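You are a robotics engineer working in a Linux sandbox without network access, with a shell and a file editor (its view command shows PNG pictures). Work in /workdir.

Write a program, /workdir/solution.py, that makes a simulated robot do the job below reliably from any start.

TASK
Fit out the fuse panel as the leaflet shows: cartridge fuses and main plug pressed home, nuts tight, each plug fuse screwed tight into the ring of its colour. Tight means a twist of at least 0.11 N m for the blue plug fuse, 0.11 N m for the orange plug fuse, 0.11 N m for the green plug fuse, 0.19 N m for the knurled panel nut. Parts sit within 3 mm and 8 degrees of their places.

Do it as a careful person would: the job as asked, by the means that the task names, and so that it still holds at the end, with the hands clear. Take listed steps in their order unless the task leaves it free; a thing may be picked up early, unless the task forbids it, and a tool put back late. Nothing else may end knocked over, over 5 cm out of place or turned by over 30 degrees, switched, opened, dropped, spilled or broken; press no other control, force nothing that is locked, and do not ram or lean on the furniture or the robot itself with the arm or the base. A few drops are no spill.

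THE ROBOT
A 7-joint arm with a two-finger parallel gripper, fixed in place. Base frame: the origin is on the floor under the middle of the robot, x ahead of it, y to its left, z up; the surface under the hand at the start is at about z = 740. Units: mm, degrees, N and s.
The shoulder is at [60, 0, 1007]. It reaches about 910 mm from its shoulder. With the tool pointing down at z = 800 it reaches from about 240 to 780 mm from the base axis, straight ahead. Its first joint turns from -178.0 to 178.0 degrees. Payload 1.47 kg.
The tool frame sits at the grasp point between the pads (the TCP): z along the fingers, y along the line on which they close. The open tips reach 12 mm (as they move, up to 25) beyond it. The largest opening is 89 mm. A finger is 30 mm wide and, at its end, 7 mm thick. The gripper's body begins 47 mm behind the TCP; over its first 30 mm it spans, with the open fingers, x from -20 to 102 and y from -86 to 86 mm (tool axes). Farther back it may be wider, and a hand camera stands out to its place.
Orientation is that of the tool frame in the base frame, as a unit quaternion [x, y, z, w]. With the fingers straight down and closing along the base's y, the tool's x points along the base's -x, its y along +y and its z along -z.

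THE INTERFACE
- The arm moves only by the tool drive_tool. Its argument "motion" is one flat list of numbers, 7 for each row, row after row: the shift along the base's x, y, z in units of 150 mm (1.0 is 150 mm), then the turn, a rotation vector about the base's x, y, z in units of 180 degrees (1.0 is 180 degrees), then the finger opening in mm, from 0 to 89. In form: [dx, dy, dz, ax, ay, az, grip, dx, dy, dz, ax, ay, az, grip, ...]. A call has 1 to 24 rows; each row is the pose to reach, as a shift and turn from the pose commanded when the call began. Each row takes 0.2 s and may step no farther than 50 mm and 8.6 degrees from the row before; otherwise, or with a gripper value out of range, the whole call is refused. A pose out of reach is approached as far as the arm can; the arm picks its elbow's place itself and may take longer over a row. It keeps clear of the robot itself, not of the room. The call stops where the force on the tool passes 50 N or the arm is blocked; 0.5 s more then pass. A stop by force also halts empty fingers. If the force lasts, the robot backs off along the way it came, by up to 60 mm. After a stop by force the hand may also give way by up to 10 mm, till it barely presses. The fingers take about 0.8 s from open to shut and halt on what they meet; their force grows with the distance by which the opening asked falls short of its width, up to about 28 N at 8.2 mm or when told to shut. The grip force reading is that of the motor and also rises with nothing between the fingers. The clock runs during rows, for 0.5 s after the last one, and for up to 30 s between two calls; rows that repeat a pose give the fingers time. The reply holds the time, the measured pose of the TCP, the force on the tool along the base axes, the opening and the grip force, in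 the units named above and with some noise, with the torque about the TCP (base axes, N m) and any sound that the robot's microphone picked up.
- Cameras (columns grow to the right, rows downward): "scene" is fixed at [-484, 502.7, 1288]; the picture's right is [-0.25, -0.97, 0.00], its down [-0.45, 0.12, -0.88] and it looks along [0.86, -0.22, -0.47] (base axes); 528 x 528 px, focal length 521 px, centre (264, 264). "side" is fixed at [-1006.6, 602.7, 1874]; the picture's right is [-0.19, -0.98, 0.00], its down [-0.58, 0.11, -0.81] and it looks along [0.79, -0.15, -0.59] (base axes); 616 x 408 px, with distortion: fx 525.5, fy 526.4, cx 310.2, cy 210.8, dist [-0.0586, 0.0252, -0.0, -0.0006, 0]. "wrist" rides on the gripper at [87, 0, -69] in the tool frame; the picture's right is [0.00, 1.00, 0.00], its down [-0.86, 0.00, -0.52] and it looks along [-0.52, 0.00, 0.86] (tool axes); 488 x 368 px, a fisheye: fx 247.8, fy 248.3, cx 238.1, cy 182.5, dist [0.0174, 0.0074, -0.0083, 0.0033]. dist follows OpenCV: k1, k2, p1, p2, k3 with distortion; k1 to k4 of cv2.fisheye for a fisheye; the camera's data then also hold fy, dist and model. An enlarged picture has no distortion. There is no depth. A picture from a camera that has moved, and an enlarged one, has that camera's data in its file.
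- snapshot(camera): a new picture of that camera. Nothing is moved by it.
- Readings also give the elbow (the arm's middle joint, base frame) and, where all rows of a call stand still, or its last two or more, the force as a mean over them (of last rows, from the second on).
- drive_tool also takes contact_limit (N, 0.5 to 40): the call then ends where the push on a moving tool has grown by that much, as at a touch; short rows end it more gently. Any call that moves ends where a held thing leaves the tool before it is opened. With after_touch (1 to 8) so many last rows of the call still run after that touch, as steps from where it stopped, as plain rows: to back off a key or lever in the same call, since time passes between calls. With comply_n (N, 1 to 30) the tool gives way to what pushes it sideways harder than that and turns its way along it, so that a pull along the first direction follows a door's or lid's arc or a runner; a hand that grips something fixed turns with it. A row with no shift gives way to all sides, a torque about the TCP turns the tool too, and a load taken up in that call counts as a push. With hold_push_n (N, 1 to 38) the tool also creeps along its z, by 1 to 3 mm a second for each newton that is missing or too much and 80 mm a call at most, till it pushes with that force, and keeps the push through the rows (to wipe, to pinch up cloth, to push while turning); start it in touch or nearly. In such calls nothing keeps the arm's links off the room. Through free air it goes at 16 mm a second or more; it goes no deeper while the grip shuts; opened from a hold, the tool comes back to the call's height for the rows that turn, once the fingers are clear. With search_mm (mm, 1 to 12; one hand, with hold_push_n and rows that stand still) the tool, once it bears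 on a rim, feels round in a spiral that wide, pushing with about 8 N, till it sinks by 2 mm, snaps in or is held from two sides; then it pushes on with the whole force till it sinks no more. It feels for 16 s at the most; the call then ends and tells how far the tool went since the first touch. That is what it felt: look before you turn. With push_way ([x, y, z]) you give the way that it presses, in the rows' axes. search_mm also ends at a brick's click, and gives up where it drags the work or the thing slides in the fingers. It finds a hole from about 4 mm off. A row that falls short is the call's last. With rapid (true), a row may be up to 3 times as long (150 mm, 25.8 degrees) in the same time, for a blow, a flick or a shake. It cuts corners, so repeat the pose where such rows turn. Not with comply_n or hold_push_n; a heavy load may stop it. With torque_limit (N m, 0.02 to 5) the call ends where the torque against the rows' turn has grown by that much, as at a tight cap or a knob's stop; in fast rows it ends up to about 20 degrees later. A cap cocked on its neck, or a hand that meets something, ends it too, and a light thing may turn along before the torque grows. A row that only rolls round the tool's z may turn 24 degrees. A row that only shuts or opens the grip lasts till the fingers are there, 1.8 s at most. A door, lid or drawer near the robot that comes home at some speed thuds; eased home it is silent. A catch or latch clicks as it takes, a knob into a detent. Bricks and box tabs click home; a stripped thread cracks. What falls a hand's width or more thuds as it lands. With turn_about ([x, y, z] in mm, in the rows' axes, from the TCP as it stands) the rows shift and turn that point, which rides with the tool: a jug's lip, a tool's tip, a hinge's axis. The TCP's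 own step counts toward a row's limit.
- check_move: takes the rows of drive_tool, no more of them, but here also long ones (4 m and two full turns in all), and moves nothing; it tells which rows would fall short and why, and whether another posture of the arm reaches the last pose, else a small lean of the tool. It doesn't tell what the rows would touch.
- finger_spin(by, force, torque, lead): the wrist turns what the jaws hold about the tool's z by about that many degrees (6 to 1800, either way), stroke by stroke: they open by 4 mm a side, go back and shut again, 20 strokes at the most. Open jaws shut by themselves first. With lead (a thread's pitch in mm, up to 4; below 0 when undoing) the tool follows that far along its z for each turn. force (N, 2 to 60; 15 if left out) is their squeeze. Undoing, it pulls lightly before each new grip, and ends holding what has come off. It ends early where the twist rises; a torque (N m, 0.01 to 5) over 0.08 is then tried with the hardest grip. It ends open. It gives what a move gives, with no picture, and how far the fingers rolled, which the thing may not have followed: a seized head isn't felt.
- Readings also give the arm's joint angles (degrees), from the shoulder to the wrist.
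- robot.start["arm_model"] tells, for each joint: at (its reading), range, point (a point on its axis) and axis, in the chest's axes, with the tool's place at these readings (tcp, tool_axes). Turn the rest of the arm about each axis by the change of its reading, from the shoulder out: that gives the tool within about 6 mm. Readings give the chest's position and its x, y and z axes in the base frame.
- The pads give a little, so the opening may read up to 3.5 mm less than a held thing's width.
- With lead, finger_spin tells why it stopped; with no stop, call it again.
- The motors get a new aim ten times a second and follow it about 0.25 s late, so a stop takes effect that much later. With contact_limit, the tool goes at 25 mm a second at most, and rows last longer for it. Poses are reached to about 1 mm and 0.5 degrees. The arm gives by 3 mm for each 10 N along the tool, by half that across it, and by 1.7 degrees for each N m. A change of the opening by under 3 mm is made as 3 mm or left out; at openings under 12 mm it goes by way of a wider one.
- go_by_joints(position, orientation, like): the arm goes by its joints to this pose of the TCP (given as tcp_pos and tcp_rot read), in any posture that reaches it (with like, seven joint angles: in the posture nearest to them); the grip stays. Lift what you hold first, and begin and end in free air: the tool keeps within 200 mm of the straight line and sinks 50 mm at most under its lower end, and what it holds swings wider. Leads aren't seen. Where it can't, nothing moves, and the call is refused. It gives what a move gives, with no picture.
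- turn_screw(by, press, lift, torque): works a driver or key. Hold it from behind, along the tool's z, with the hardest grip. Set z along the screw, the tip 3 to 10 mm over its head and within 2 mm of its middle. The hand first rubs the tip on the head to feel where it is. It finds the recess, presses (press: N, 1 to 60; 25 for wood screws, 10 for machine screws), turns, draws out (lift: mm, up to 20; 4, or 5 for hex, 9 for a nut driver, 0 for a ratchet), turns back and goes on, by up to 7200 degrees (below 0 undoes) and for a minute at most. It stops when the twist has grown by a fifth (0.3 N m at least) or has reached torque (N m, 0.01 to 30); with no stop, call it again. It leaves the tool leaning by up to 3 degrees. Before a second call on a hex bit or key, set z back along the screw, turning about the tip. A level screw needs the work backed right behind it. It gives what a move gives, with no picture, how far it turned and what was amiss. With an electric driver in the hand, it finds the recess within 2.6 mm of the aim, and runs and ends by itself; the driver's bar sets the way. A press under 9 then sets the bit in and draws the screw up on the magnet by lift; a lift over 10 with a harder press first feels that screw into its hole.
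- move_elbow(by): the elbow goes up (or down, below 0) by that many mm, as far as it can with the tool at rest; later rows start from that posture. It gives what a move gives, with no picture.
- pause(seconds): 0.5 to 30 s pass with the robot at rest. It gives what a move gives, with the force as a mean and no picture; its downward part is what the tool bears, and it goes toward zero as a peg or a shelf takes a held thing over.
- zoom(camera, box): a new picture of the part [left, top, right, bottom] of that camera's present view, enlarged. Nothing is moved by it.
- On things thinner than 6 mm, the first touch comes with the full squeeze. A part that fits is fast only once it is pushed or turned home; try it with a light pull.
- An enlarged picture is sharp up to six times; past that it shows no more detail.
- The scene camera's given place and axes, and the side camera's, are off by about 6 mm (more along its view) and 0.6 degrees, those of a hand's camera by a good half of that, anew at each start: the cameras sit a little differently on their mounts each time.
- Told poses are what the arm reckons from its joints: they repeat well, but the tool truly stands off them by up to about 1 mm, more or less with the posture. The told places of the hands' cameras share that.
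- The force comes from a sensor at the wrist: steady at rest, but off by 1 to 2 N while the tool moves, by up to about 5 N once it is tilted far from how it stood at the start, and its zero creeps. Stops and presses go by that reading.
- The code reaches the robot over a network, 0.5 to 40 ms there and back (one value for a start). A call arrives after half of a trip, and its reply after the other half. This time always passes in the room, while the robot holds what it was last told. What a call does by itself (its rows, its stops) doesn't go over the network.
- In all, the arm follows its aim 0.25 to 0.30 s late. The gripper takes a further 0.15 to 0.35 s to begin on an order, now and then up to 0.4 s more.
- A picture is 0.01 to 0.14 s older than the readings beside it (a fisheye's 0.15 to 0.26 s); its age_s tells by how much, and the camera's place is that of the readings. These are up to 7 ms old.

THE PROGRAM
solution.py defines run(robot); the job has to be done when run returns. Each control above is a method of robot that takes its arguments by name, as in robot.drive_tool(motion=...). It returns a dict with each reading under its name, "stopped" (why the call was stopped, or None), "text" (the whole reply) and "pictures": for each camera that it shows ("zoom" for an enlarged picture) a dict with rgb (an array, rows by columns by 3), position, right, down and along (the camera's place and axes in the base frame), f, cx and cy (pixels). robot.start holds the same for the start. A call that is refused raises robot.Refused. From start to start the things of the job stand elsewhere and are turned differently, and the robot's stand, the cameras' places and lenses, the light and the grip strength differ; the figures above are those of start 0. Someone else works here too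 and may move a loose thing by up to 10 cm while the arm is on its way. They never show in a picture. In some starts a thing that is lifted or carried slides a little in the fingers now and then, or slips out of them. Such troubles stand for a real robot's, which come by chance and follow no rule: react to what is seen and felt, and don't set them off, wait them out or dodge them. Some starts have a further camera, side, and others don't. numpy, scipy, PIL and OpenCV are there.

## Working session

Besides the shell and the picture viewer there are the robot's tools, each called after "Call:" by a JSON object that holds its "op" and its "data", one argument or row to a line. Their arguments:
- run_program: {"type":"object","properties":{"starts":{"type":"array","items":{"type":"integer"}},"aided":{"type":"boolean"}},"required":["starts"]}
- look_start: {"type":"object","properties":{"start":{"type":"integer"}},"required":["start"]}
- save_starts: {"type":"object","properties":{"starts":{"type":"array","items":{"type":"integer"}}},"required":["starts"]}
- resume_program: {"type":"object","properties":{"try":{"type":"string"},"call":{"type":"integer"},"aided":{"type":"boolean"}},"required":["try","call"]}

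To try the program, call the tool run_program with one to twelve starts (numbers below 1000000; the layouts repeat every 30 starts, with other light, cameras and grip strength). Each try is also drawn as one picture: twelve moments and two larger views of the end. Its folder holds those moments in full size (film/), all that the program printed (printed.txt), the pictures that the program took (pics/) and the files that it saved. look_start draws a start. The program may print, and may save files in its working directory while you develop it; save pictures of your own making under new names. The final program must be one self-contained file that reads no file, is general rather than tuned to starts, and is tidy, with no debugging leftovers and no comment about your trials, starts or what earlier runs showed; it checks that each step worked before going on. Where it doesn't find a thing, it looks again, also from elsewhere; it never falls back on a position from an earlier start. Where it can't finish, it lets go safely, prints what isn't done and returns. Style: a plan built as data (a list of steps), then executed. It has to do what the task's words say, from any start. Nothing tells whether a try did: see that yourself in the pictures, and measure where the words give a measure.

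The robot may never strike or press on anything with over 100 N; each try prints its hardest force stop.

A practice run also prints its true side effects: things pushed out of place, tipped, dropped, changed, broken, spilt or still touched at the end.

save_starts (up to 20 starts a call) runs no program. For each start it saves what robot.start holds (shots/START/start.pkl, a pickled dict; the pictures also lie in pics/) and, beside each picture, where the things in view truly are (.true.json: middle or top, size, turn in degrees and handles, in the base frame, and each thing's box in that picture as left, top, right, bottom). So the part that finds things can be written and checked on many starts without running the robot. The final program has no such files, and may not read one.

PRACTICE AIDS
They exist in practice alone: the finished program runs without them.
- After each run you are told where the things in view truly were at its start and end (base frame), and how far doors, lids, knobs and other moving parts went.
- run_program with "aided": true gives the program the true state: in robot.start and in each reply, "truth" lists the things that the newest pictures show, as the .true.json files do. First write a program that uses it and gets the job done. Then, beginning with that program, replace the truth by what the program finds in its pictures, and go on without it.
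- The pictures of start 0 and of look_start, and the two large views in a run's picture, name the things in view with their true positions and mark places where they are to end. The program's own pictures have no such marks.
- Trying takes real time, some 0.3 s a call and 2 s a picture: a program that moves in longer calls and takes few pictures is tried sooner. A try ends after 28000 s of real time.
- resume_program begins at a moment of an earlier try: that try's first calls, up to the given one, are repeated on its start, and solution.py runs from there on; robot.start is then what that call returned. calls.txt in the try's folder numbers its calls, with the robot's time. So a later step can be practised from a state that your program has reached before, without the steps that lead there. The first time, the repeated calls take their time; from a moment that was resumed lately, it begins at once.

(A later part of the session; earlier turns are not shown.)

```bash
cd /workdir; cat src/d_parts.py src/e_motion.py
```

```text
# ---------------------------------------------------------------- parts

@dataclass(frozen=True, eq=False)
class Grip:
    """A way to hold a part: the tool's pose in the part's frame."""
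    tool: np.ndarray
    width: float
    cost: float


def grips(anchor, width, turns, pitches, depths, natural=0, cost=0.0):
    """Grips round an anchor point, turned about the part's axis and pitched about the closing line."""
    made = []
    for turn, pitch, depth in itertools.product(turns, pitches, depths):
        lean = abs(pitch - natural)
        for slide in (0, -7, 7) if lean and depth == depths[0] else (0,):
            tool = shift(*anchor) @ spin(z=turn) @ spin(y=pitch) @ DOWN @ shift(slide, 0, depth - tip_reach(width))
            made.append(Grip(tool, width, cost + 0.3 * lean + 2 * abs(depth - depths[0]) + abs(slide)))
    return made


def attitudes(tilts, spins=(0,)):
    """Ways to lie on the bench: each tilt toward all sides, with these turns about the own axis."""
    return [spin(z=heading) @ spin(x=tilt) @ spin(z=own) for tilt in tilts for own in spins
            for heading in range(0, 360, 360 if tilt in (0, 180) else 24)]


@dataclass(frozen=True, eq=False)
class Kind:
    name: str
    shape: list
    marks: list  # sets of (look, radius) by which it shows from afar
    usual: list  # attitudes to try first
    others: list
    twins: list  # turns that leave it as it was
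    grips: list
    stature: float  # how high it stands on the bench
    lean: float  # how far the tool may lean as it puts the part in
    rests: list  # tilts at which it stays put when set down, the best first
    entry: float  # how far above its seat it first meets the panel
    inside: float  # how far above its seat it is sure to have found its way in
    push: float = 0.0  # the force that it takes to get there
    round: bool = True

    @cached_property
    def points(self):
        return np.vstack([points for _, points in self.shape])

    @cached_property
    def radius(self):
        return np.linalg.norm(self.points, axis=1).max()

    @cached_property
    def cloud(self):
        return np.vstack([scatter(points, 6 if self.radius < 50 else 12) for _, points in self.shape])

    def resting(self, tilt):
        """The poses in which it lies at this tilt on a floor through the origin."""
        lift = -carry(spin(x=tilt), self.points)[:, 2].min()
        return shift(z=lift) @ spin(x=tilt) @ np.array(self.twins)

    def tidy(self, pose):
        """The same pose; a round part is spun so that its x axis is level."""
        if not self.round or abs(pose[2, 2]) > 0.9999:
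            return pose
        level = unit(np.cross(UP, pose[:3, 2]))
        return frame(pose[:3, 3], np.c_[level, np.cross(pose[:3, 2], level), pose[:3, 2]])

    def nearest(self, pose, seat):
        """The pose on the seat that takes the least turning from this one."""
        twins = [seat @ twin for twin in self.twins]
        goal = max(twins, key=lambda twin: np.sum(twin[:3, :3] * pose[:3, :3]))
        if self.round:
            return frame(seat[:3, 3], (swing(pose[:3, 2], goal[:3, 2]) @ pose)[:3, :3])
        return goal

    def miss(self, pose, seat):
        """How far the part is off its seat: sideways, upward, and in degrees."""
        goal = self.nearest(pose, seat)
        off = pose[:3, 3] - goal[:3, 3]
        return np.hypot(*off[:2]), off[2], np.linalg.norm(turn_between(goal, pose))


ALL_ROUND = [spin(z=turn) for turn in range(0, 360, 15)]
ANY_PITCH = range(-170, 181, 10)

CARTRIDGE_FUSE = Kind(
    'cartridge fuse', CARTRIDGE, marks=[[('red', 10), ('brass', 24)]],
    usual=attitudes([90])[:8], others=attitudes([0, 35, 65]),
    twins=[flip @ twin for flip in (np.eye(4), DOWN) for twin in ALL_ROUND],
    grips=grips((0, 0, 0), 13.7, [0], [86, 94, *range(10, 171, 10)], (2.5, 4), natural=90),
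    stature=20, lean=6, rests=[90], entry=9.5, inside=6.8)
PANEL_COVER = Kind(
    'cover', COVER, marks=[], usual=[], others=[], twins=[np.eye(4)],
    grips=(grips((HANDLE_X, 0, 13), 10, [90, 270], [0], (8,))
           + grips((HANDLE_X, 0, 13), 42.5, [0, 180], [0], (8,), cost=60)),
    stature=22, lean=9, rests=[0], entry=12, inside=4, round=False)
PANEL_NUT = Kind(
    'nut', NUT, marks=[[('steel', 11), ('foreign', 12)], [('shine', 11)]],
    usual=attitudes([0]), others=attitudes([20, 45, 70, 90, 120, 150, 180]), twins=ALL_ROUND,
    grips=grips((0, 0, 2.5), 23.7, [0], ANY_PITCH, (5.5, 3.5, 1.5)),
    stature=15, lean=45, rests=[0, 90], entry=8.8, inside=7.2)
PLUG_FUSES = {colour: Kind(
    f'{colour} plug fuse', plug_fuse(colour), marks=[[(colour, 16)]],
    usual=attitudes([0]), others=attitudes([25, 55, 80, 110, 145, 180]), twins=ALL_ROUND,
    grips=grips((0, 0, 11), 32.9, [0], ANY_PITCH, (5, 3)),
    stature=36, lean=51, rests=[0, 80], entry=19, inside=10) for colour in COLOURS}
PLUG = Kind(
    'main plug', MAIN_PLUG, marks=[[('red', 19), ('black', 22)], [('black', 20)]],
    usual=attitudes([0], range(0, 180, 20)), others=attitudes([38, 125]) + attitudes([38, 75, 125, 180], (45, 90, 135)),
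    twins=[np.eye(4), spin(z=180)],
    grips=(grips((0, 0, 13), 11.8, [0], [0], (7,))
           + grips((0, 0, 14), 11.8, [0], [-20, -10, 10, 20], (3.5,), cost=4)
           + grips((0, 0, -2), 42.6, range(0, 180, 15), ANY_PITCH, (4,), cost=25)),
    stature=44, lean=35, rests=[38], entry=13.5, inside=9.5, push=9, round=False)
KINDS = [CARTRIDGE_FUSE, PLUG, *PLUG_FUSES.values(), PANEL_NUT]


# ---------------------------------------------------------------- the arm

SHOULDER = np.array([60.0, 0.0, 1007.0])
LONGEST_STRETCH, MOST_ROLL, MOST_LEAN = 648.0, 170.0, 52.0
GIVE = np.array([0.22, 0.22, 0.55])  # mm for each newton


def outward(points):
    return unit((points - SHOULDER) * (1, 1, 0))


def posture(tools):
    """How far the wrist is from the shoulder, the last joint's angle, and the tool's lean: in all and sideways."""
    at, x, z = tools[..., :3, 3], tools[..., :3, 0], tools[..., :3, 2]
    ahead = outward(at)
    across = unit(ahead - z * np.sum(ahead * z, axis=-1, keepdims=True))
    stretch = np.linalg.norm(at - 247 * z - 76 * across - SHOULDER, axis=-1)
    roll = np.degrees(np.arctan2(np.sum(np.cross(across, x) * z, axis=-1), np.sum(across * x, axis=-1)))
    return stretch, roll, angle(z, -UP), np.abs(angle(z, np.cross(UP, ahead)) - 90)


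def strain(tools):
    """How awkward these poses are for the arm; infinite if they are beyond it."""
    stretch, roll, lean, sideways = posture(tools)
    cost = (0.2 * lean + sideways * (0.15 + ramp(stretch, 560, 640)) + 15 * ramp(np.abs(roll), 140, MOST_ROLL)
            + 30 * ramp(stretch, 590, LONGEST_STRETCH) ** 2 + 30 * ramp(stretch, 330, 220))
    able = (stretch < LONGEST_STRETCH) & (stretch > 210) & (lean < MOST_LEAN) & (np.abs(roll) + sideways < MOST_ROLL)
    return np.where(able, cost, np.inf)


def within_reach(tool):
    """The pose, drawn in toward the robot if the arm would be fully stretched."""
    while posture(tool)[0] > LONGEST_STRETCH - 4 and np.hypot(*(tool[:3, 3] - SHOULDER)[:2]) > 300:
        tool = shift(*-outward(tool[:3, 3])) @ tool
    return tool


def stance(tool):
    """A pose as its place, its lean (a rotation vector) and its roll from the way the arm points."""
    lean = swing(-UP, tool[:3, 2])
    yaw = bearing(lean[:3, :3].T @ tool[:3, 0])
    return np.r_[tool[:3, 3], turn_between(np.eye(4), lean)[:2], wrap(bearing(outward(tool[:3, 3])) - yaw)]


def from_stance(values):
    at, lean, roll = values[:3], values[3:5], values[5]
    return shift(*at) @ spin(*lean) @ spin(z=bearing(outward(at)) - roll) @ DOWN


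def glide(stances, stride=36.0):
    """Rows through these stances, with a short halt at each."""
    rows = []
    for start, end in zip(stances, stances[1:]):
        way = end - start
        swept = abs(wrap(bearing(outward(end[:3])) - bearing(outward(start[:3]))) - way[5])
        count = int(np.ceil(max(np.linalg.norm(way[:3]) / stride, np.hypot(swept, np.hypot(*way[3:5])) / 7.2)))
        if count:
            rows += [from_stance(start + way * min(1, row / count)) for row in range(1, count + 2)]
    return rows or [from_stance(stances[-1])]


def line(start, end, stride):
    """Rows straight from one pose to another."""
    way, turn = end[:3, 3] - start[:3, 3], turn_between(start, end)
    count = max(1, int(np.ceil(max(np.linalg.norm(way) / stride, np.linalg.norm(turn) / 7))))
    return [shift(*way * row / count) @ turned(start, spin(*turn * row / count)) for row in range(1, count + 1)]


class Arm:
    """Drives the tool, and keeps the pose last asked for (aim) beside the one last read (pose)."""

    def __init__(self, robot):
        self.robot, self.opening = robot, min(89.0, robot.start['width'])
        self.note(robot.start)
        self.aim = self.pose

    def note(self, reply):
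        self.reply = reply
        self.pose = frame(reply['tcp_pos'], Rotation.from_quat(reply['tcp_rot']).as_matrix())
        self.force, self.twist = np.array(reply['contact_force']), reply['moment'][2]
        self.width, self.joints = reply['width'], reply['joint angles']

    @property
    def holding(self):
        return self.opening == 0 and self.width > 4

    @property
    def stance(self):
        """The stance of the aim, with the roll on the side where the last joint is."""
        values = stance(self.aim)
        values[5] = self.joints[6] + wrap(values[5] - self.joints[6])
        return values

    def call(self, control, **arguments):
        try:
            return getattr(self.robot, control)(**arguments)
        except self.robot.Refused as refusal:
            raise Trouble(f'{control} was refused: {refusal}') from refusal

    def drive(self, poses, **limits):
        """Runs through the poses, in as many calls as it takes. False if it was stopped on the way."""
        poses = list(poses)
        while poses:
            rows, swept, last = [], 0.0, self.aim
            while poses and len(rows) < 24 and swept < 155:
                swept += np.linalg.norm(turn_between(last, poses[0]))
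                last = poses.pop(0)
                rows.append([*(last[:3, 3] - self.aim[:3, 3]) / 150, *turn_between(self.aim, last) / 180, self.opening])
            self.note(self.call('drive_tool', motion=[float(value) for row in rows for value in row], **limits))
            trace(self, rows, last, limits)  #DEV
            if self.reply['stopped'] or 'out of reach' in self.reply['text']:
                self.aim = self.pose
                return False
            self.aim = last
        return True

    def rest(self, rows=2):
        self.drive([self.aim] * rows)

    def fingers(self, opening):
        opening = float(np.clip(opening, 0, 89))
        if opening != self.opening:
            self.opening = opening
            self.rest(1)

    def reach(self, goal, stride=30.0, **limits):
        """Goes straight to a pose, making up for the little by which the arm now stands off its aim."""
        lag = np.clip(self.aim[:3, 3] - self.pose[:3, 3], -2, 2)
        aim = shift(*lag) @ turned(goal, spin(*np.clip(turn_between(self.pose, self.aim), -1, 1) * 0.5))
        return self.drive(line(self.aim, aim, stride), **limits)

    def bear(self, force, unloaded):
        """Pushes straight down, step by step, up to this force; then eases off where it is."""
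        for _ in range(16):
            missing = (0, 0, force + 1) - (self.force - unloaded)
            if missing[2] < 1.5:
                break
            step = np.clip(-missing * GIVE, (-2, -2, -4.5), (2, 2, 0))
            if not self.drive(line(self.aim, shift(*step) @ self.aim, 3)):
                break
        reached = self.pose
        self.drive(line(self.aim, reached, 8))
        return reached

    def straighten(self):
        """Brings the elbow back up over the line from shoulder to hand. For free air only."""
        if max(abs(self.joints[2]), abs(self.joints[4]) - 20) > 35:
            heading = bearing(outward(self.aim[:3, 3]))
            like = [heading, 0, 0, 110, 0, 80, stance(self.aim)[5]]
            self.note(self.call('go_by_joints', position=self.aim[:3, 3].tolist(), like=[float(v) for v in like],
                                orientation=Rotation.from_matrix(self.aim[:3, :3]).as_quat().tolist()))
            self.aim = self.pose


class Camera:
    """The camera on the hand."""

    def __init__(self, arm):
        self.arm = arm
        picture = arm.reply['pictures']['wrist']
        self.eye, self.calibrated = Eye(picture), False
        self.first = self.view(picture)
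        self.mount = inverse(arm.pose) @ self.first.told

    def view(self, picture):
        hand = [carry(self.arm.pose, solid) for solid in finger_solids(self.arm.width) + [PALM]]
        return View(picture, self.eye, hand)

    def snapshot(self):
        return self.view(self.arm.call('snapshot', camera='wrist')['pictures']['wrist'])

    def close_up(self, point, radius):
        """A picture of what lies within this radius of the point."""
        local = carry(inverse(self.arm.pose @ self.mount), point)
        half = max(30.0, self.first.focal[0] * radius / np.linalg.norm(local))
        if half > 170:
            return self.snapshot()
        size = np.array(self.first.size[::-1])
        middle = np.clip(self.first.project(carry(self.first.told, local), told=True), half, size - half)
        box = [int(round(edge)) for edge in (*middle - half, *middle + half)]
        return self.view(self.arm.call('zoom', camera='wrist', box=box)['pictures']['zoom'])

    def aimed_at(self, point, tool, distance):
        """The tool's pose, turned as given, in which the camera looks at the point from this far."""
        camera = tool[:3, :3] @ self.mount[:3]
        return frame(point - distance * camera[:, 2] - camera[:, 3], tool[:3, :3])


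class Terrain:
    """A map of how high things stand, to tell how much room the hand has."""

    STEP, CORNER, SIZE = 1.5, np.array([-720.0, -480.0]), (660, 860)

    def __init__(self, ground, solids, loose=()):
        self.to_map = np.diag([1 / self.STEP, 1 / self.STEP, 1, 1]) @ shift(*-self.CORNER) @ inverse(ground)
        firm = self.heights(solids)
        crowded = np.maximum(firm, self.heights(loose))
        self.tight, self.wide, self.close, self.easy = (
            cv2.dilate(heights, cv2.getStructuringElement(cv2.MORPH_ELLIPSE, (size, size)))
            for heights, size in ((firm, 3), (firm, 15), (crowded, 3), (crowded, 9)))

    def heights(self, solids):
        heights = np.zeros(self.SIZE, np.float32)
        for solid in sorted((carry(self.to_map, solid) for solid in solids), key=lambda solid: solid[:, 2].max()):
            outline = cv2.convexHull(np.round(solid[:, :2] * 16).astype(np.int32))
            cv2.fillConvexPoly(heights, outline, float(solid[:, 2].max()), shift=4)
        return heights

    def above(self, heights, poses, points):
        """For each pose, how far the lowest of these points, carried by it, is above the map."""
        maps = (self.to_map @ np.reshape(poses, (-1, 4, 4))).astype(np.float32)
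        x, y, z = np.moveaxis(maps[:, :3, :3] @ points.T.astype(np.float32) + maps[:, :3, 3:], 1, 0)
        rows, columns = (np.clip(v + 0.5, 0, size - 1).astype(int) for v, size in zip((y, x), self.SIZE))
        return (z - heights[rows, columns]).min(axis=1)

    def rest_height(self, point):
        """The height of what a loose part at this place lies on."""
        return min(point[2] - self.above(self.tight, shift(*point), np.zeros((1, 3)))[0], BENCH + COVER_TOP)

    def room(self, tools, opening, under_pads):
        pads, rest = hand_cloud(round(opening))
        return np.minimum(self.above(under_pads, tools, pads), self.above(self.wide, tools, rest) - 5)

    def crowding(self, tools, width, gap):
        """The cost of holding something this wide at these poses, and of coming and going with the gap open."""
        if not len(tools):
            return np.zeros(0)
        room = np.min([self.room(tools, width, self.tight),
                       *[self.room(tools @ shift(z=-back), width + gap, self.tight) for back in (0, 12, 30, 55)]], 0)
        pads = hand_cloud(round(width + gap))[0]
        brushes = [self.above(heights, tools, pads) < 0.8 for heights in (self.easy, self.close)]
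        return np.where(room > 0.8, 12 * ramp(room, 3.5, 0.8) + np.dot((15, 45), brushes), np.inf)
```

```bash
cd /workdir; cat src/f_bench.py
```

```text
# ---------------------------------------------------------------- what is known of the bench

LEVEL = (4, 4, 0.01, 0.01, 0.01, 4)  # the spread of something that lies flat


@dataclass(eq=False)
class Sighting:
    kind: Kind
    point: np.ndarray
    contrast: float


def find_cover_roughly(views):
    """Where the cover lies, from pictures taken anywhere, and how sure that is."""
    charts = [Chart([view], shift(380, 150, BENCH + 3), (520, 650), 5) for view in views]
    return best_match(charts, standing_on('wood', COVER_PLATE, 18), range(0, 360, 7))


class Bench:
    """The panel, the things around it and where loose parts were seen."""

    def __init__(self, panel):
        self.panel = panel
        self.cover = None  # its pose, while it lies neither in the hand nor on its seat
        self.fitted = {}  # by step: (kind, pose in the panel's frame)
        self.things = {}  # by name: (shape, pose)
        self.tall, self.screens, self.sightings, self.barren = [], [], [], []

    def chart(self, views, height, step=4):
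        return Chart(views, self.panel @ shift(-50, -40, height), (540, 270), step)

    def panel_shape(self):
        lids = [pose for kind, pose in self.fitted.values() if kind is PANEL_COVER]
        shape = PANEL
        if lids:
            shape = PANEL_CASE[:1] + moved(COVER_PLATE, lids[0]) + PANEL_TOPS + moved(COVER_HANDLE, lids[0], True)
        return shape + [piece for kind, pose in self.fitted.values()
                        if kind is not PANEL_COVER and (pose[2, 3] > RIM or not lids)
                        for piece in moved(kind.shape, pose, plain=True)]

    def search_panel(self, views, headings):
        shape = standing_on('wood', [piece for piece in self.panel_shape() if piece[0] != 'dark'], 18)
        score, pose = best_match([self.chart(views, 30)], shape, headings)
        log('search panel', score, pose[:3, 3])  #DEV
        if score < 0.2:
            raise Trouble('the panel is not to be seen')
        self.panel = pose @ shift(z=-30)

    def follow_panel(self, views, shape=None):
        """The panel's pose as these views show it, or None. Keeps its place on the bench up to date."""
        shape = shape or self.panel_shape()
        pose, fit = refine(shape, self.panel, views, (3, 3, 1.5, 0.25, 0.25, 1),
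                           (5, 3.5, 2, 1.2, 0.8, 0.6), axes=self.panel)
        log('follow panel', fit, six(inverse(self.panel) @ pose))  #DEV
        draw('panel', views, shape, pose)  #DEV
        if fit < 0.4:
            return None
        self.panel = shift(*pose[:2, 3], self.panel[2, 3]) @ spin(z=bearing(pose[:3, 0]))
        return pose

    def map_room(self, views):
        """Finds the wall and the leaflet, the two tall things near the work."""
        chart = Chart(views, self.panel @ shift(340, -50), (160, 180), 2)
        rise = cv2.Sobel(cv2.GaussianBlur(chart.look('pale'), (0, 0), 1.5), -1, 1, 0)
        rise *= cv2.erode(chart.seen, np.ones((9, 9)))
        foot = carry(inverse(self.panel), chart.points[np.arange(len(rise)), rise.argmax(axis=1)])
        slope, distance = siegelslopes(foot[:, 0], foot[:, 1])
        wall = self.panel @ shift(distance) @ spin(z=-np.degrees(np.arctan(slope)))
        _, leaflet = best_match([Chart(views, self.panel @ shift(0, 140), (400, 130), 3)],
                                LEAFLET_FOOT, np.arange(-24, 25, 2))
        leaflet, _ = refine(LEAFLET, leaflet, views, (10, 10, 0.01, 0.01, 0.01, 2), (12, 8, 4, 2))
        unseen = carry(self.panel, slab((-900, 600), (250, 700), (300,)))
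        self.tall = [unseen, carry(wall, slab((0, 400), (-700, 700), (900,))),
                     *[carry(leaflet, solid) for solid in LEAFLET_SOLIDS]]
        self.screens = [carry(leaflet, LEAFLET_BODY)]
        log('wall', distance, slope, 'leaflet', six(inverse(self.panel) @ leaflet))  #DEV

    def map_things(self, views):
        """Finds the low things that the hand has to keep clear of, and the cover if it is loose."""
        for name, shape, sign, height, headings in (
                ('board', BOARD, BOARD_SIGN, 21, range(-30, 31, 5)),
                ('block', BLOCK, standing_on(None, BLOCK, 15), 22, range(-42, 45, 7)),
                ('carton', CARTON, standing_on('wood', CARTON, 15), 19, range(-90, 90, 12))):
            score, pose = best_match([self.chart(views, height)], sign, headings)
            guesses = [pose @ shift(z=-height)] if score > 0.25 else []
            guesses += [self.things[name][1]] if name in self.things else []
            if guesses:
                pose, fit = max((refine(shape, guess, views, LEVEL, (12, 8, 5, 3, 2)) for guess in guesses),
                                key=lambda entry: entry[1])
                if fit > 0.5 or name not in self.things:
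                    self.things[name] = (shape, pose)
                log(name, score, fit, six(inverse(self.panel) @ pose))  #DEV
        if all(kind is not PANEL_COVER for kind, _ in self.fitted.values()):
            sign = standing_on(None, COVER_PLATE, 18)
            score, pose = max((best_match([self.chart(views, height, 5)], sign, range(0, 360, 8))
                               for height in (3, COVER_TOP + 5)), key=lambda entry: entry[0])
            pose, fit = refine(COVER, pose @ shift(z=-3), views, (8, 8, 20, 4, 4, 5), (12, 9, 6, 4, 2, 1.5))
            self.cover = pose if fit > 0.4 else None
            log('cover', score, fit, six(inverse(self.panel) @ pose))  #DEV

    def spot_parts(self, views):
        """Lists the places that look like loose parts. What a surer kind explains counts for less."""
        taken = [(kind, (self.panel @ pose)[:3, 3]) for kind, pose in self.fitted.values()]
        self.sightings = []
        for kind in KINDS:
            chart = self.chart(views, 0.7 * kind.stature + 5, 2.5)
            others = [sighting.point for sighting in self.sightings if sighting.contrast > 0.2]
            for rank, marks in enumerate(kind.marks):
                for contrast, point in sorted(chart.blobs(marks), key=lambda blob: -blob[0])[:6]:
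                    known = [at for other, at in taken if other is kind or at[2] > BENCH + COVER_TOP]
                    known += [sighting.point for sighting in self.sightings if sighting.kind is kind]
                    if not near(point, known, 24) and carry(inverse(self.panel), point)[0] > -540:
                        doubt = rank + near(point, others, 24) + 2 * near(point, self.barren, 15)
                        self.sightings.append(Sighting(kind, point, contrast * 0.3 ** doubt))
        log('sightings', [(s.kind.name[:5], round(float(s.contrast), 2), *carry(inverse(self.panel), s.point)[:2].round().astype(int).tolist()) for s in self.sightings if s.contrast > .12])  #DEV

    def is_fitted(self, point):
        return any(np.linalg.norm(carry(self.panel, pose[:3, 3]) - point) < 12 for _, pose in self.fitted.values())

    def forget(self, point):
        self.sightings = [sighting for sighting in self.sightings if not near(sighting.point, [point], 28)]

    def terrain(self, but=None):
        """The map of everything on the bench but the loose part at that place."""
        solids = self.tall + [carry(self.panel, solid) for solid in PANEL_SOLIDS]
        solids += [carry(pose, points) for shape, pose in self.things.values() for _, points in shape]
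        placed = [(kind, self.panel @ pose) for kind, pose in self.fitted.values()]
        if self.cover is not None and (but is None or not near(but, [self.cover[:3, 3]], 1)):
            placed.append((PANEL_COVER, self.cover))
        solids += [carry(pose, points) for kind, pose in placed for _, points in kind.shape]
        floor = Terrain(self.panel, solids)
        loose = [lathe((seen.kind.marks[0][0][1] + 5, floor.rest_height(seen.point) + seen.kind.stature),
                       at=seen.point[:2], sides=12) for seen in self.sightings
                 if seen.contrast > 0.12 and not within_outline(seen.point, self.panel)
                 and (but is None or not near(but, [seen.point], 28))]
        return Terrain(self.panel, solids, loose)


def within_outline(point, pose):
    """Whether the point lies over the panel, or the cover, at this pose."""
    return bool(np.all(np.abs(carry(inverse(pose), point)[:2]) < (152, 66)))


def near(point, others, distance):
    return any(np.hypot(*(point - other)[:2]) < distance for other in others)
```

```bash
cd /workdir; cat -n src/g_handling.py
```

```text
     1	
     2	
     3	# ---------------------------------------------------------------- finding, taking and carrying parts
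     4	
     5	@dataclass(eq=False)
     6	class Load:
     7	    """What the hand carries, and its pose in the tool's frame."""
     8	    kind: Kind
     9	    held: np.ndarray
    10	    width: float
    11	    origin: np.ndarray
    12	
    13	
    14	def measure(kind, shape, guesses, views, limit, spread=(5, 5, 5, 12, 12, 12), axes=None):
    15	    """A part's pose near one of the guesses, and how sure it is."""
    16	    if kind is PANEL_COVER:
    17	        pose, quality = refine(shape, guesses[0], views, spread, (limit * 0.6, 6, 4, 2, 1.2, 0.8, 0.6), axes=axes)
    18	    else:
    19	        pose, quality = recognise(shape, guesses, views, limit, spread, axes)
    20	    draw(kind.name, views, shape, pose, kind is not PANEL_COVER)  #DEV
    21	    return pose, quality
    22	
    23	
    24	def rate(tools, widths, gap, terrain, cost):
    25	    """Adds, to the cost of each tool pose (a row for each width), that of the crowding there."""
    26	    cost = cost.copy()
    27	    for width in set(widths):
    28	        chosen = np.isfinite(cost) & (np.array(widths) == width)[:, None]
    29	        cost[chosen] += terrain.crowding(tools[chosen], width, gap)
    30	    return cost
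    31	
    32	
    33	def cheapest(cost):
    34	    return np.unravel_index(np.argmin(cost), cost.shape)
    35	
    36	
    37	class Handler:
    38	    """Looks over the bench, and takes, carries and sets down its parts."""
    39	
    40	    RELEASE = 7.0  # by how much the fingers open to let go
    41	    STANDOFF = 55.0
    42	    DROP = 4.0  # how high over the bench a part may be let go
    43	
    44	    def __init__(self, robot):
    45	        self.arm = Arm(robot)
    46	        self.camera = Camera(self.arm)
    47	        self.bench = self.load = None
    48	        self.surveys = 0
    49	
    50	    # ---- getting about
    51	
    52	    def hub(self):
    53	        return carry(self.bench.panel, (-40, -170, 230))
    54	
    55	    def room(self, terrain, tools):
    56	        if not self.load:
    57	            return terrain.room(tools, max(self.arm.opening, self.arm.width), terrain.easy)
    58	        return np.minimum(terrain.room(tools, self.load.width, terrain.easy),
    59	                          terrain.above(terrain.easy, tools @ self.load.held, self.load.kind.cloud))
    60	
    61	    def raised(self, values, level, inward):
    62	        """The stance with the hand and its load at least this high, and moved toward the hub."""
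    63	        tool = from_stance(values)
    64	        points = carry(self.load.held, self.load.kind.points) if self.load else np.array([[0, 0, 25]])
    65	        lift = max(0, BENCH + level - carry(tool, points)[:, 2].min())
    66	        way = (self.hub() - values[:3]) * (1, 1, 0)
    67	        tool = shift(*UP * lift + unit(way) * min(inward, np.linalg.norm(way))) @ tool
    68	        return np.r_[within_reach(from_stance(np.r_[tool[:3, 3], values[3:]]))[:3, 3], values[3:]]
    69	
    70	    def route(self, goal):
    71	        """The shortest of a few ways to the goal that keeps clear of everything."""
    72	        terrain = self.bench.terrain()
    73	        start, end = self.arm.stance, stance(goal)
    74	        wanted = min(14, self.room(terrain, np.array([self.arm.aim, goal])).min()) - 1.5
    75	        routes = []
    76	        for level, inward in itertools.product((0, 55, 80, 130, 190), (0, 70, 160, 600)):
    77	            routes.append([start, self.raised(start, level, 0), self.raised(start, level, inward),
    78	                           self.raised(end, level, inward), self.raised(end, level, 0), end])
    79	        for stops in sorted(routes, key=lambda stops: len(glide(stops))):
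    80	            rows = np.array(glide(stops, 12))
    81	            if self.room(terrain, rows).min() >= wanted and posture(rows)[0].max() < LONGEST_STRETCH:
    82	                return glide(stops)
    83	        raise Trouble('there is no clear way')
    84	
    85	    def travel(self, goal, rest=1):
    86	        if not self.arm.drive(self.route(goal) + [goal] * rest):
    87	            raise Trouble(f'the arm did not get there ({self.arm.reply["stopped"] or "out of reach"})')
    88	
    89	    def withdraw(self):
    90	        """Backs the hand away along its fingers, and lifts it."""
    91	        goal = within_reach(shift(z=12) @ self.arm.pose @ shift(z=-32))
    92	        if not self.arm.reach(goal, contact_limit=12):
    93	            raise Trouble('the hand is caught')
    94	
    95	    # ---- looking
    96	
    97	    def begin(self):
    98	        """Finds the work, takes the hand to a safe place over it and learns how its camera sits."""
    99	        arm, camera = self.arm, self.camera
   100	        fixed = [View(picture, Eye(picture)) for name, picture in arm.reply['pictures'].items() if name != 'wrist']
   101	        views = [camera.first] + fixed
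   102	        score, cover = find_cover_roughly(views)
   103	        for turn in (70, 70, 70):
   104	            log('cover roughly', score, cover[:3, 3], bearing(cover[:3, 0]))  #DEV
   105	            if score > 0.15:
   106	                break
   107	            here = arm.stance
   108	            drawn_in = np.r_[here[:3] - 0.15 * (here[:3] - SHOULDER) * (1, 1, 0), here[3:]]
   109	            arm.drive(glide([here, drawn_in, drawn_in - np.sign(here[5]) * turn * np.eye(6)[5]]))
   110	            score, cover = find_cover_roughly([camera.snapshot()] + fixed)
   111	        if cover[:3, 1] @ outward(cover[:3, 3]) < 0:
   112	            cover = cover @ spin(z=180)
   113	        self.bench = bench = Bench(cover @ shift(0, 175, -3))
   114	        here, end = arm.stance, stance(self.overhead(-40, -110))
   115	        aside = np.r_[here[:3] + np.clip((end[:3] - here[:3]) * (1, 1, 0), -70, 70), here[3:]]
   116	        over = np.r_[end[:2], max(here[2], end[2]), 0, 0, end[5]]
   117	        arm.fingers(50)
   118	        if not arm.drive(glide([here, aside, over])):
   119	            raise Trouble('the arm could not leave its start')
   120	        arm.straighten()
   121	        arm.fingers(89)
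   122	        arm.drive(glide([arm.stance, end]) + [from_stance(end)] * 2)
   123	        view = camera.snapshot()
   124	        camera.eye.learn_wood(view.picture['rgb'].reshape(-1, 3))
   125	        bench.search_panel([view], range(0, 360, 6))
   126	
   127	    def overhead(self, x, y):
   128	        """The pose in which the camera looks straight down on this place of the panel's frame."""
   129	        tool = self.bench.panel @ spin(z=90) @ DOWN @ spin(y=31)
   130	        return within_reach(self.camera.aimed_at(carry(self.bench.panel, (x, y, 0)), tool, 380))
   131	
   132	    def sweep(self):
   133	        """Pictures of the whole work place from above, taken from other spots each time."""
   134	        aside, back = ((0, -80), (-45, -40), (25, -125))[self.surveys % 3]
   135	        self.surveys += 1
   136	        stations = [self.overhead(x + aside, back) for x in (-340, -200, -60, 80, 220)]
   137	        if apart(self.arm.aim, stations[-1]) < apart(self.arm.aim, stations[0]):
   138	            stations.reverse()
   139	        self.arm.fingers(89)
   140	        views = []
   141	        for station in stations:
   142	            self.travel(station)
   143	            views.append(self.camera.snapshot())
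   144	        return views
   145	
   146	    def calibrate(self, views):
   147	        bench, camera = self.bench, self.camera
   148	        middle = carry(bench.panel, (-10, 0, 30))
   149	        for turn, lean in ((0, 0), (90, 0), (90, 31), (180, 0)):
   150	            tool = bench.panel @ spin(z=turn) @ DOWN @ spin(y=lean)
   151	            self.travel(within_reach(camera.aimed_at(middle, tool, 240 + lean)), rest=2)
   152	            views = views + [camera.close_up(middle, 130)]
   153	        for _ in range(2):
   154	            bench.panel, fit = calibrate(camera.eye, bench.panel_shape(), bench.panel, views)
   155	        log('calibrated', fit, six(camera.eye.fix), bench.panel[:3, 3], bearing(bench.panel[:3, 0]))  #DEV
   156	        if fit < 0.45:
   157	            raise Trouble('the panel is not seen clearly')
   158	        camera.calibrated = True
   159	
   160	    def survey(self):
   161	        """Learns anew where everything is."""
   162	        bench = self.bench
   163	        views = self.sweep()
   164	        if not self.camera.calibrated:
   165	            self.camera.eye.learn_wood(np.vstack([view.picture['rgb'].reshape(-1, 3) for view in views]))
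   166	            bench.search_panel(views, range(-9, 10, 3))
   167	            bench.map_room(views)
   168	            self.calibrate(views)
   169	            bench.map_room(views)
   170	        for view in views:
   171	            view.cover += bench.screens
   172	        if bench.follow_panel(views) is None:
   173	            bench.search_panel(views, range(-30, 31, 4))
   174	            bench.follow_panel(views)
   175	        bench.map_things(views)
   176	        bench.spot_parts(views)
   177	        keep('survey', views, bench)  #DEV
   178	
   179	    def look_at(self, point, radius, unlike=None):
   180	        """A close picture of the point, from another side than the view `unlike`."""
   181	        arm, terrain, around = self.arm, self.bench.terrain(), self.bench.terrain(but=point)
   182	        across = np.cross(outward(point), UP)
   183	        tools = np.array([
   184	            self.camera.aimed_at(point, spin(*across * lean) @ spin(z=yaw) @ DOWN, distance + 0.5 * radius)
   185	            for lean in (0, 15, 30, 42) for yaw in range(0, 360, 20) for distance in (170, 235)])
   186	        eyes = (tools @ self.camera.mount)[:, :3, 3]
   187	        moves = np.array([stance(tool) for tool in tools]) - arm.stance
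   188	        cost = (strain(tools) + np.linalg.norm(moves * (0.05, 0.05, 0.05, 0.2, 0.2, 0.2), axis=1)
   189	                + 60 * ramp(angle(eyes - point, UP), 38, 65) + 0.05 * np.linalg.norm(eyes - point, axis=1))
   190	        if unlike is not None:
   191	            cost += 100 * ramp(angle(eyes - point, unlike.pose[:3, 3] - point), 36, 10)
   192	        for index, eye in enumerate(eyes):
   193	            sight = point + np.outer(range(30, 160, 6), unit(eye - point))
   194	            cost[index] += 60 * (around.above(around.close, np.eye(4), sight)[0] < 4)
   195	        cost[terrain.room(tools, 70, terrain.easy) < 15] = np.inf
   196	        if not np.isfinite(cost.min()):
   197	            raise Trouble('there is no place to look from')
   198	        arm.fingers(70)
   199	        self.travel(tools[np.argmin(cost)], rest=2)
   200	        return self.camera.close_up(point, radius)
   201	
   202	    def examine(self, kind, point):
   203	        """The pose of a part of this kind near the point, from two pictures; None if there is none."""
   204	        views, pose = [], None
   205	        for limit, enough in ((24, 0.3), (10, 0.5)):
   206	            views.append(self.look_at(point, kind.radius + limit + 8, *views))
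   207	            known = [] if pose is None else [pose]
   208	            for tried in (kind.usual, kind.usual + kind.others):
   209	                pose, quality = measure(kind, kind.shape, known + [shift(*point) @ turn for turn in tried], views, limit)
   210	                if quality > 0.75:
   211	                    break
   212	            log('examine', kind.name, quality, report(self, kind, pose))  #DEV
   213	            if quality < enough:
   214	                return None
   215	            point = pose[:3, 3]
   216	        return kind.tidy(pose)
   217	
   218	    def examine_cover(self, pose):
   219	        first = self.look_at(pose[:3, 3], 150)
   220	        views = [first, self.look_at(pose[:3, 3], 150, first)]
   221	        pose, fit = measure(PANEL_COVER, COVER, [pose], views, 15, (5, 5, 4, 2, 2, 3))
   222	        log('examine cover', fit, report(self, PANEL_COVER, pose))  #DEV
   223	        return (pose if fit > 0.45 else None), views
   224	
   225	    def locate(self, kind):
   226	        """The pose of a loose part of this kind."""
   227	        bench = self.bench
   228	        if kind is PANEL_COVER and bench.cover is not None:
   229	            bench.cover, _ = self.examine_cover(bench.cover)
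   230	            if bench.cover is not None:
   231	                return bench.cover
   232	        for sighting in sorted((s for s in bench.sightings if s.kind is kind), key=lambda s: -s.contrast)[:3]:
   233	            point = np.r_[sighting.point[:2], bench.terrain().rest_height(sighting.point) + kind.stature / 2]
   234	            try:
   235	                pose = self.examine(kind, point)
   236	            except Trouble:
   237	                if self.arm.reply['stopped']:
   238	                    raise
   239	                pose = None
   240	            if pose is not None and not bench.is_fitted(pose[:3, 3]):
   241	                sighting.point = pose[:3, 3]
   242	                return pose
   243	            bench.sightings.remove(sighting)
   244	            bench.barren.append(point)
   245	            if sighting.contrast > 0.5:
   246	                break
   247	        raise Trouble(f'the {kind.name} is not where it was seen')
   248	
   249	    # ---- taking hold
   250	
   251	    def seat_costs(self, kind, holds, widths, seat):
   252	        """For each way of holding (the tool in the part's frame) and each twin: the tool at the seat, and its cost."""
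   253	        tools = seat @ np.array(kind.twins)[None] @ np.array(holds)[:, None]
   254	        _, roll, lean, _ = posture(tools)
   255	        cost = strain(shift(z=kind.entry + 3) @ tools) + (0.1 * roll if len(kind.twins) > 2 else 0)
   256	        cost[lean > kind.lean] = np.inf
   257	        terrain = self.bench.terrain()
   258	        return tools, rate(shift(z=kind.inside) @ tools, widths, self.RELEASE, terrain, cost)
   259	
   260	    def choose_grip(self, kind, pose, seat):
   261	        """The best grip on a part: one that takes it to its seat, or else to a better way of lying."""
   262	        holds, widths = np.array([grip.tool for grip in kind.grips]), [grip.width for grip in kind.grips]
   263	        onward = self.seat_costs(kind, holds, widths, seat)[1].min(axis=1)
   264	        bare = Terrain(np.eye(4), [])
   265	        for rank, tilt in enumerate(kind.rests):
   266	            tools = shift(z=self.DROP) @ kind.resting(tilt)[None] @ holds[:, None]
   267	            lean = angle(tools[..., :3, 2], -UP)
   268	            cost = rate(tools, widths, self.RELEASE, bare, np.where(lean < MOST_LEAN - 1, 0.5 * lean, np.inf))
   269	            onward = np.minimum(onward, 150 + 80 * rank + cost.min(axis=1))
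   270	        tools = pose @ np.array(kind.twins)[None] @ holds[:, None]
   271	        cost = ((onward + [grip.cost for grip in kind.grips])[:, None] + 90 * np.abs(tools[..., 2, 1])
   272	                + (strain(tools) + strain(tools @ shift(z=-self.STANDOFF))) / 2
   273	                + 0.03 * np.abs(posture(tools)[1] - self.arm.stance[5]))
   274	        terrain = self.bench.terrain(but=pose[:3, 3])
   275	        gaps = (16, 8)
   276	        cost = np.array([rate(tools, widths, gap, terrain, cost + 32 - 2 * gap) for gap in gaps])
   277	        if not np.isfinite(cost.min()):
   278	            raise Trouble(f'the {kind.name} cannot be gripped where it lies')
   279	        gap, grip, twin = cheapest(cost)
   280	        log('grip', 'cost', cost.min(), 'onward', onward[grip], 'width', widths[grip], 'gap', gaps[gap], 'pitch', angle(holds[grip][:3, 2], -UP), 'posture', np.array(posture(tools[grip, twin])))  #DEV
   281	        return tools[grip, twin], widths[grip], gaps[gap]
   282	
   283	    def close_on(self, tool, width):
   284	        """Moves the open fingers in to this pose, feeling for anything in the way, and shuts them."""
   285	        arm = self.arm
   286	        if arm.reach(tool @ shift(z=-22), 12, contact_limit=5) and arm.reach(tool @ shift(z=-7), 3, contact_limit=4):
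   287	            arm.reach(tool, 1.5, contact_limit=4)
   288	        if apart(arm.pose, tool) > 2.5:
   289	            raise Trouble('the fingers met something')
   290	        arm.fingers(0)
   291	        if not -3.5 < arm.width - width < 2.5:
   292	            raise Trouble('the fingers did not close on the part')
   293	
   294	    def pick(self, kind, pose, seat):
   295	        arm = self.arm
   296	        tool, width, gap = self.choose_grip(kind, pose, seat)
   297	        arm.fingers(width + gap)
   298	        self.travel(tool @ shift(z=-self.STANDOFF), rest=2)
   299	        view = self.camera.close_up(pose[:3, 3], kind.radius + 14)
   300	        again, quality = measure(kind, kind.shape, [pose], [view], 10, (3, 3, 0.25, 1, 1, 3))
   301	        log('hover', quality, again[:3, 3] - pose[:3, 3])  #DEV
   302	        if quality < 0.45 or apart(again, pose) > 5:
   303	            raise Trouble(f'the {kind.name} has moved')
   304	        again = frame(again[:3, 3], pose[:3, :3]) if kind.round else again
   305	        self.close_on(again @ inverse(pose) @ tool, width)
   306	        held = inverse(arm.pose) @ again
   307	        anchor = carry(inverse(tool) @ pose, (0, 0, 0))
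   308	        self.load = Load(kind, shift(y=anchor[1] - held[1, 3]) @ held, width, again)
   309	        self.bench.forget(pose[:3, 3])
   310	        if kind is PANEL_COVER:
   311	            self.bench.cover = None
   312	            self.bench.sightings = [seen for seen in self.bench.sightings if not within_outline(seen.point, pose)]
   313	        if not arm.reach(within_reach(shift(z=36) @ arm.pose), 12, contact_limit=9) or not arm.holding:
   314	            raise Trouble(f'the {kind.name} did not come up')
   315	
   316	    def check_load(self):
   317	        """Sees how the load sits in the fingers."""
   318	        arm, load = self.arm, self.load
   319	        if not arm.holding:
   320	            raise Trouble(f'the {load.kind.name} has slipped out')
   321	        kind, expected = load.kind, arm.pose @ load.held
   322	        view = self.camera.close_up(expected[:3, 3], kind.radius + 12)
   323	        pivot = arm.pose @ shift(z=18)
   324	        for pitches, spread in (([0], (2, 0.7, 1, 1.5, 4, 2)), (range(-40, 41, 10), (5, 1, 5, 3, 15, 4))):
   325	            guesses = [pivot @ spin(y=pitch) @ inverse(pivot) @ expected for pitch in sorted(pitches, key=abs)]
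   326	            pose, quality = measure(kind, kind.shape, guesses, [view], 12, spread, arm.pose)
   327	            log('in hand', kind.name, quality, six(inverse(pivot) @ (kind.nearest(expected, pose)) @ inverse(expected) @ pivot), 'held', (inverse(arm.pose) @ pose)[:3, 3], report(self, kind, pose))  #DEV
   328	            if quality > 0.6 and apart(pose, expected) < 2:
   329	                break
   330	        if quality < 0.35:
   331	            raise Trouble(f'the {kind.name} is not seen in the hand')
   332	        load.held = inverse(arm.pose) @ kind.nearest(expected, pose)
   333	        return view
   334	
   335	    # ---- letting go
   336	
   337	    def let_go(self):
   338	        self.load = None
   339	        if self.arm.opening == 0:
   340	            self.arm.fingers(self.arm.width + self.RELEASE)
   341	        self.withdraw()
   342	
   343	    def resting_place(self):
   344	        """The tool's pose that sets the load down on a bare stretch of the bench, well within reach."""
   345	        load, panel, terrain = self.load, self.bench.panel, self.bench.terrain()
   346	        here = (self.arm.pose @ load.held)[:3, 3]
   347	        spots = [shift(*carry(panel, (x, y, 0))) for x in range(-400, 341, 20) for y in range(-190, 91, 20)]
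   348	        around = lathe((0, 0), (15, 0), (30, 0), (45, 0), sides=12)
   349	        spots = [spot for spot, free in zip(spots, terrain.above(terrain.easy, np.array(spots), around)) if free > -1]
   350	        spots.sort(key=lambda spot: np.linalg.norm(spot[:3, 3] - here) + 5 * max(0, apart(spot, shift(*SHOULDER)) - 660))
   351	        for tilt in load.kind.rests:
   352	            places = [spot @ spin(z=heading) for spot in spots[:8] for heading in range(0, 360, 30 if tilt else 360)]
   353	            poses = (np.array(places)[:, None] @ load.kind.resting(tilt)[None]).reshape(1, -1, 4, 4)
   354	            if load.kind is PANEL_COVER:
   355	                level = shift(*load.origin[:2, 3], BENCH) @ spin(z=bearing(load.origin[:3, 0]))
   356	                poses = np.array([[level if load.origin[2, 3] < BENCH + 10 else panel @ shift(y=-175)]])
   357	            tools = poses @ inverse(load.held)
   358	            cost = (strain(shift(z=25) @ tools) + 0.05 * np.linalg.norm(poses[..., :3, 3] - here, axis=-1)
   359	                    + 0.05 * np.abs(posture(tools)[1] - self.arm.stance[5]))
   360	            cost = rate(shift(z=self.DROP) @ tools, [load.width], self.RELEASE, terrain, cost)
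   361	            if np.isfinite(cost.min()):
   362	                return tools[cheapest(cost)]
   363	        raise Trouble(f'there is no place to set the {load.kind.name} down')
   364	
   365	    def set_down(self):
   366	        arm, load = self.arm, self.load
   367	        self.travel(shift(z=28) @ self.resting_place(), rest=2)
   368	        self.check_load()
   369	        tool = self.resting_place()
   370	        self.travel(shift(z=22) @ tool, rest=0)
   371	        arm.reach(shift(z=5) @ tool, 6, contact_limit=4)
   372	        arm.reach(shift(z=-4) @ tool, 1.3, contact_limit=3)
   373	        pose = arm.pose @ load.held
   374	        log('set down', report(self, load.kind, pose))  #DEV
   375	        self.let_go()
   376	        if load.kind is PANEL_COVER:
   377	            self.bench.cover = pose
   378	        else:
   379	            self.bench.sightings.append(Sighting(load.kind, pose[:3, 3], 2.0))
   380	
   381	    def free_hand(self):
   382	        """Ends with an empty hand, clear of the work, whatever it was doing."""
   383	        arm = self.arm
   384	        arm.rest()
   385	        if self.load and arm.holding:
   386	            try:
   387	                arm.reach(within_reach(shift(z=25) @ arm.pose), 10, contact_limit=9)
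   388	                self.set_down()
   389	                return
   390	            except Trouble as trouble:
   391	                print(f'  while setting it down: {trouble}')
   392	                if arm.holding:
   393	                    arm.reach(shift(z=-150) @ arm.pose, 3, contact_limit=3)
   394	        self.let_go()
```

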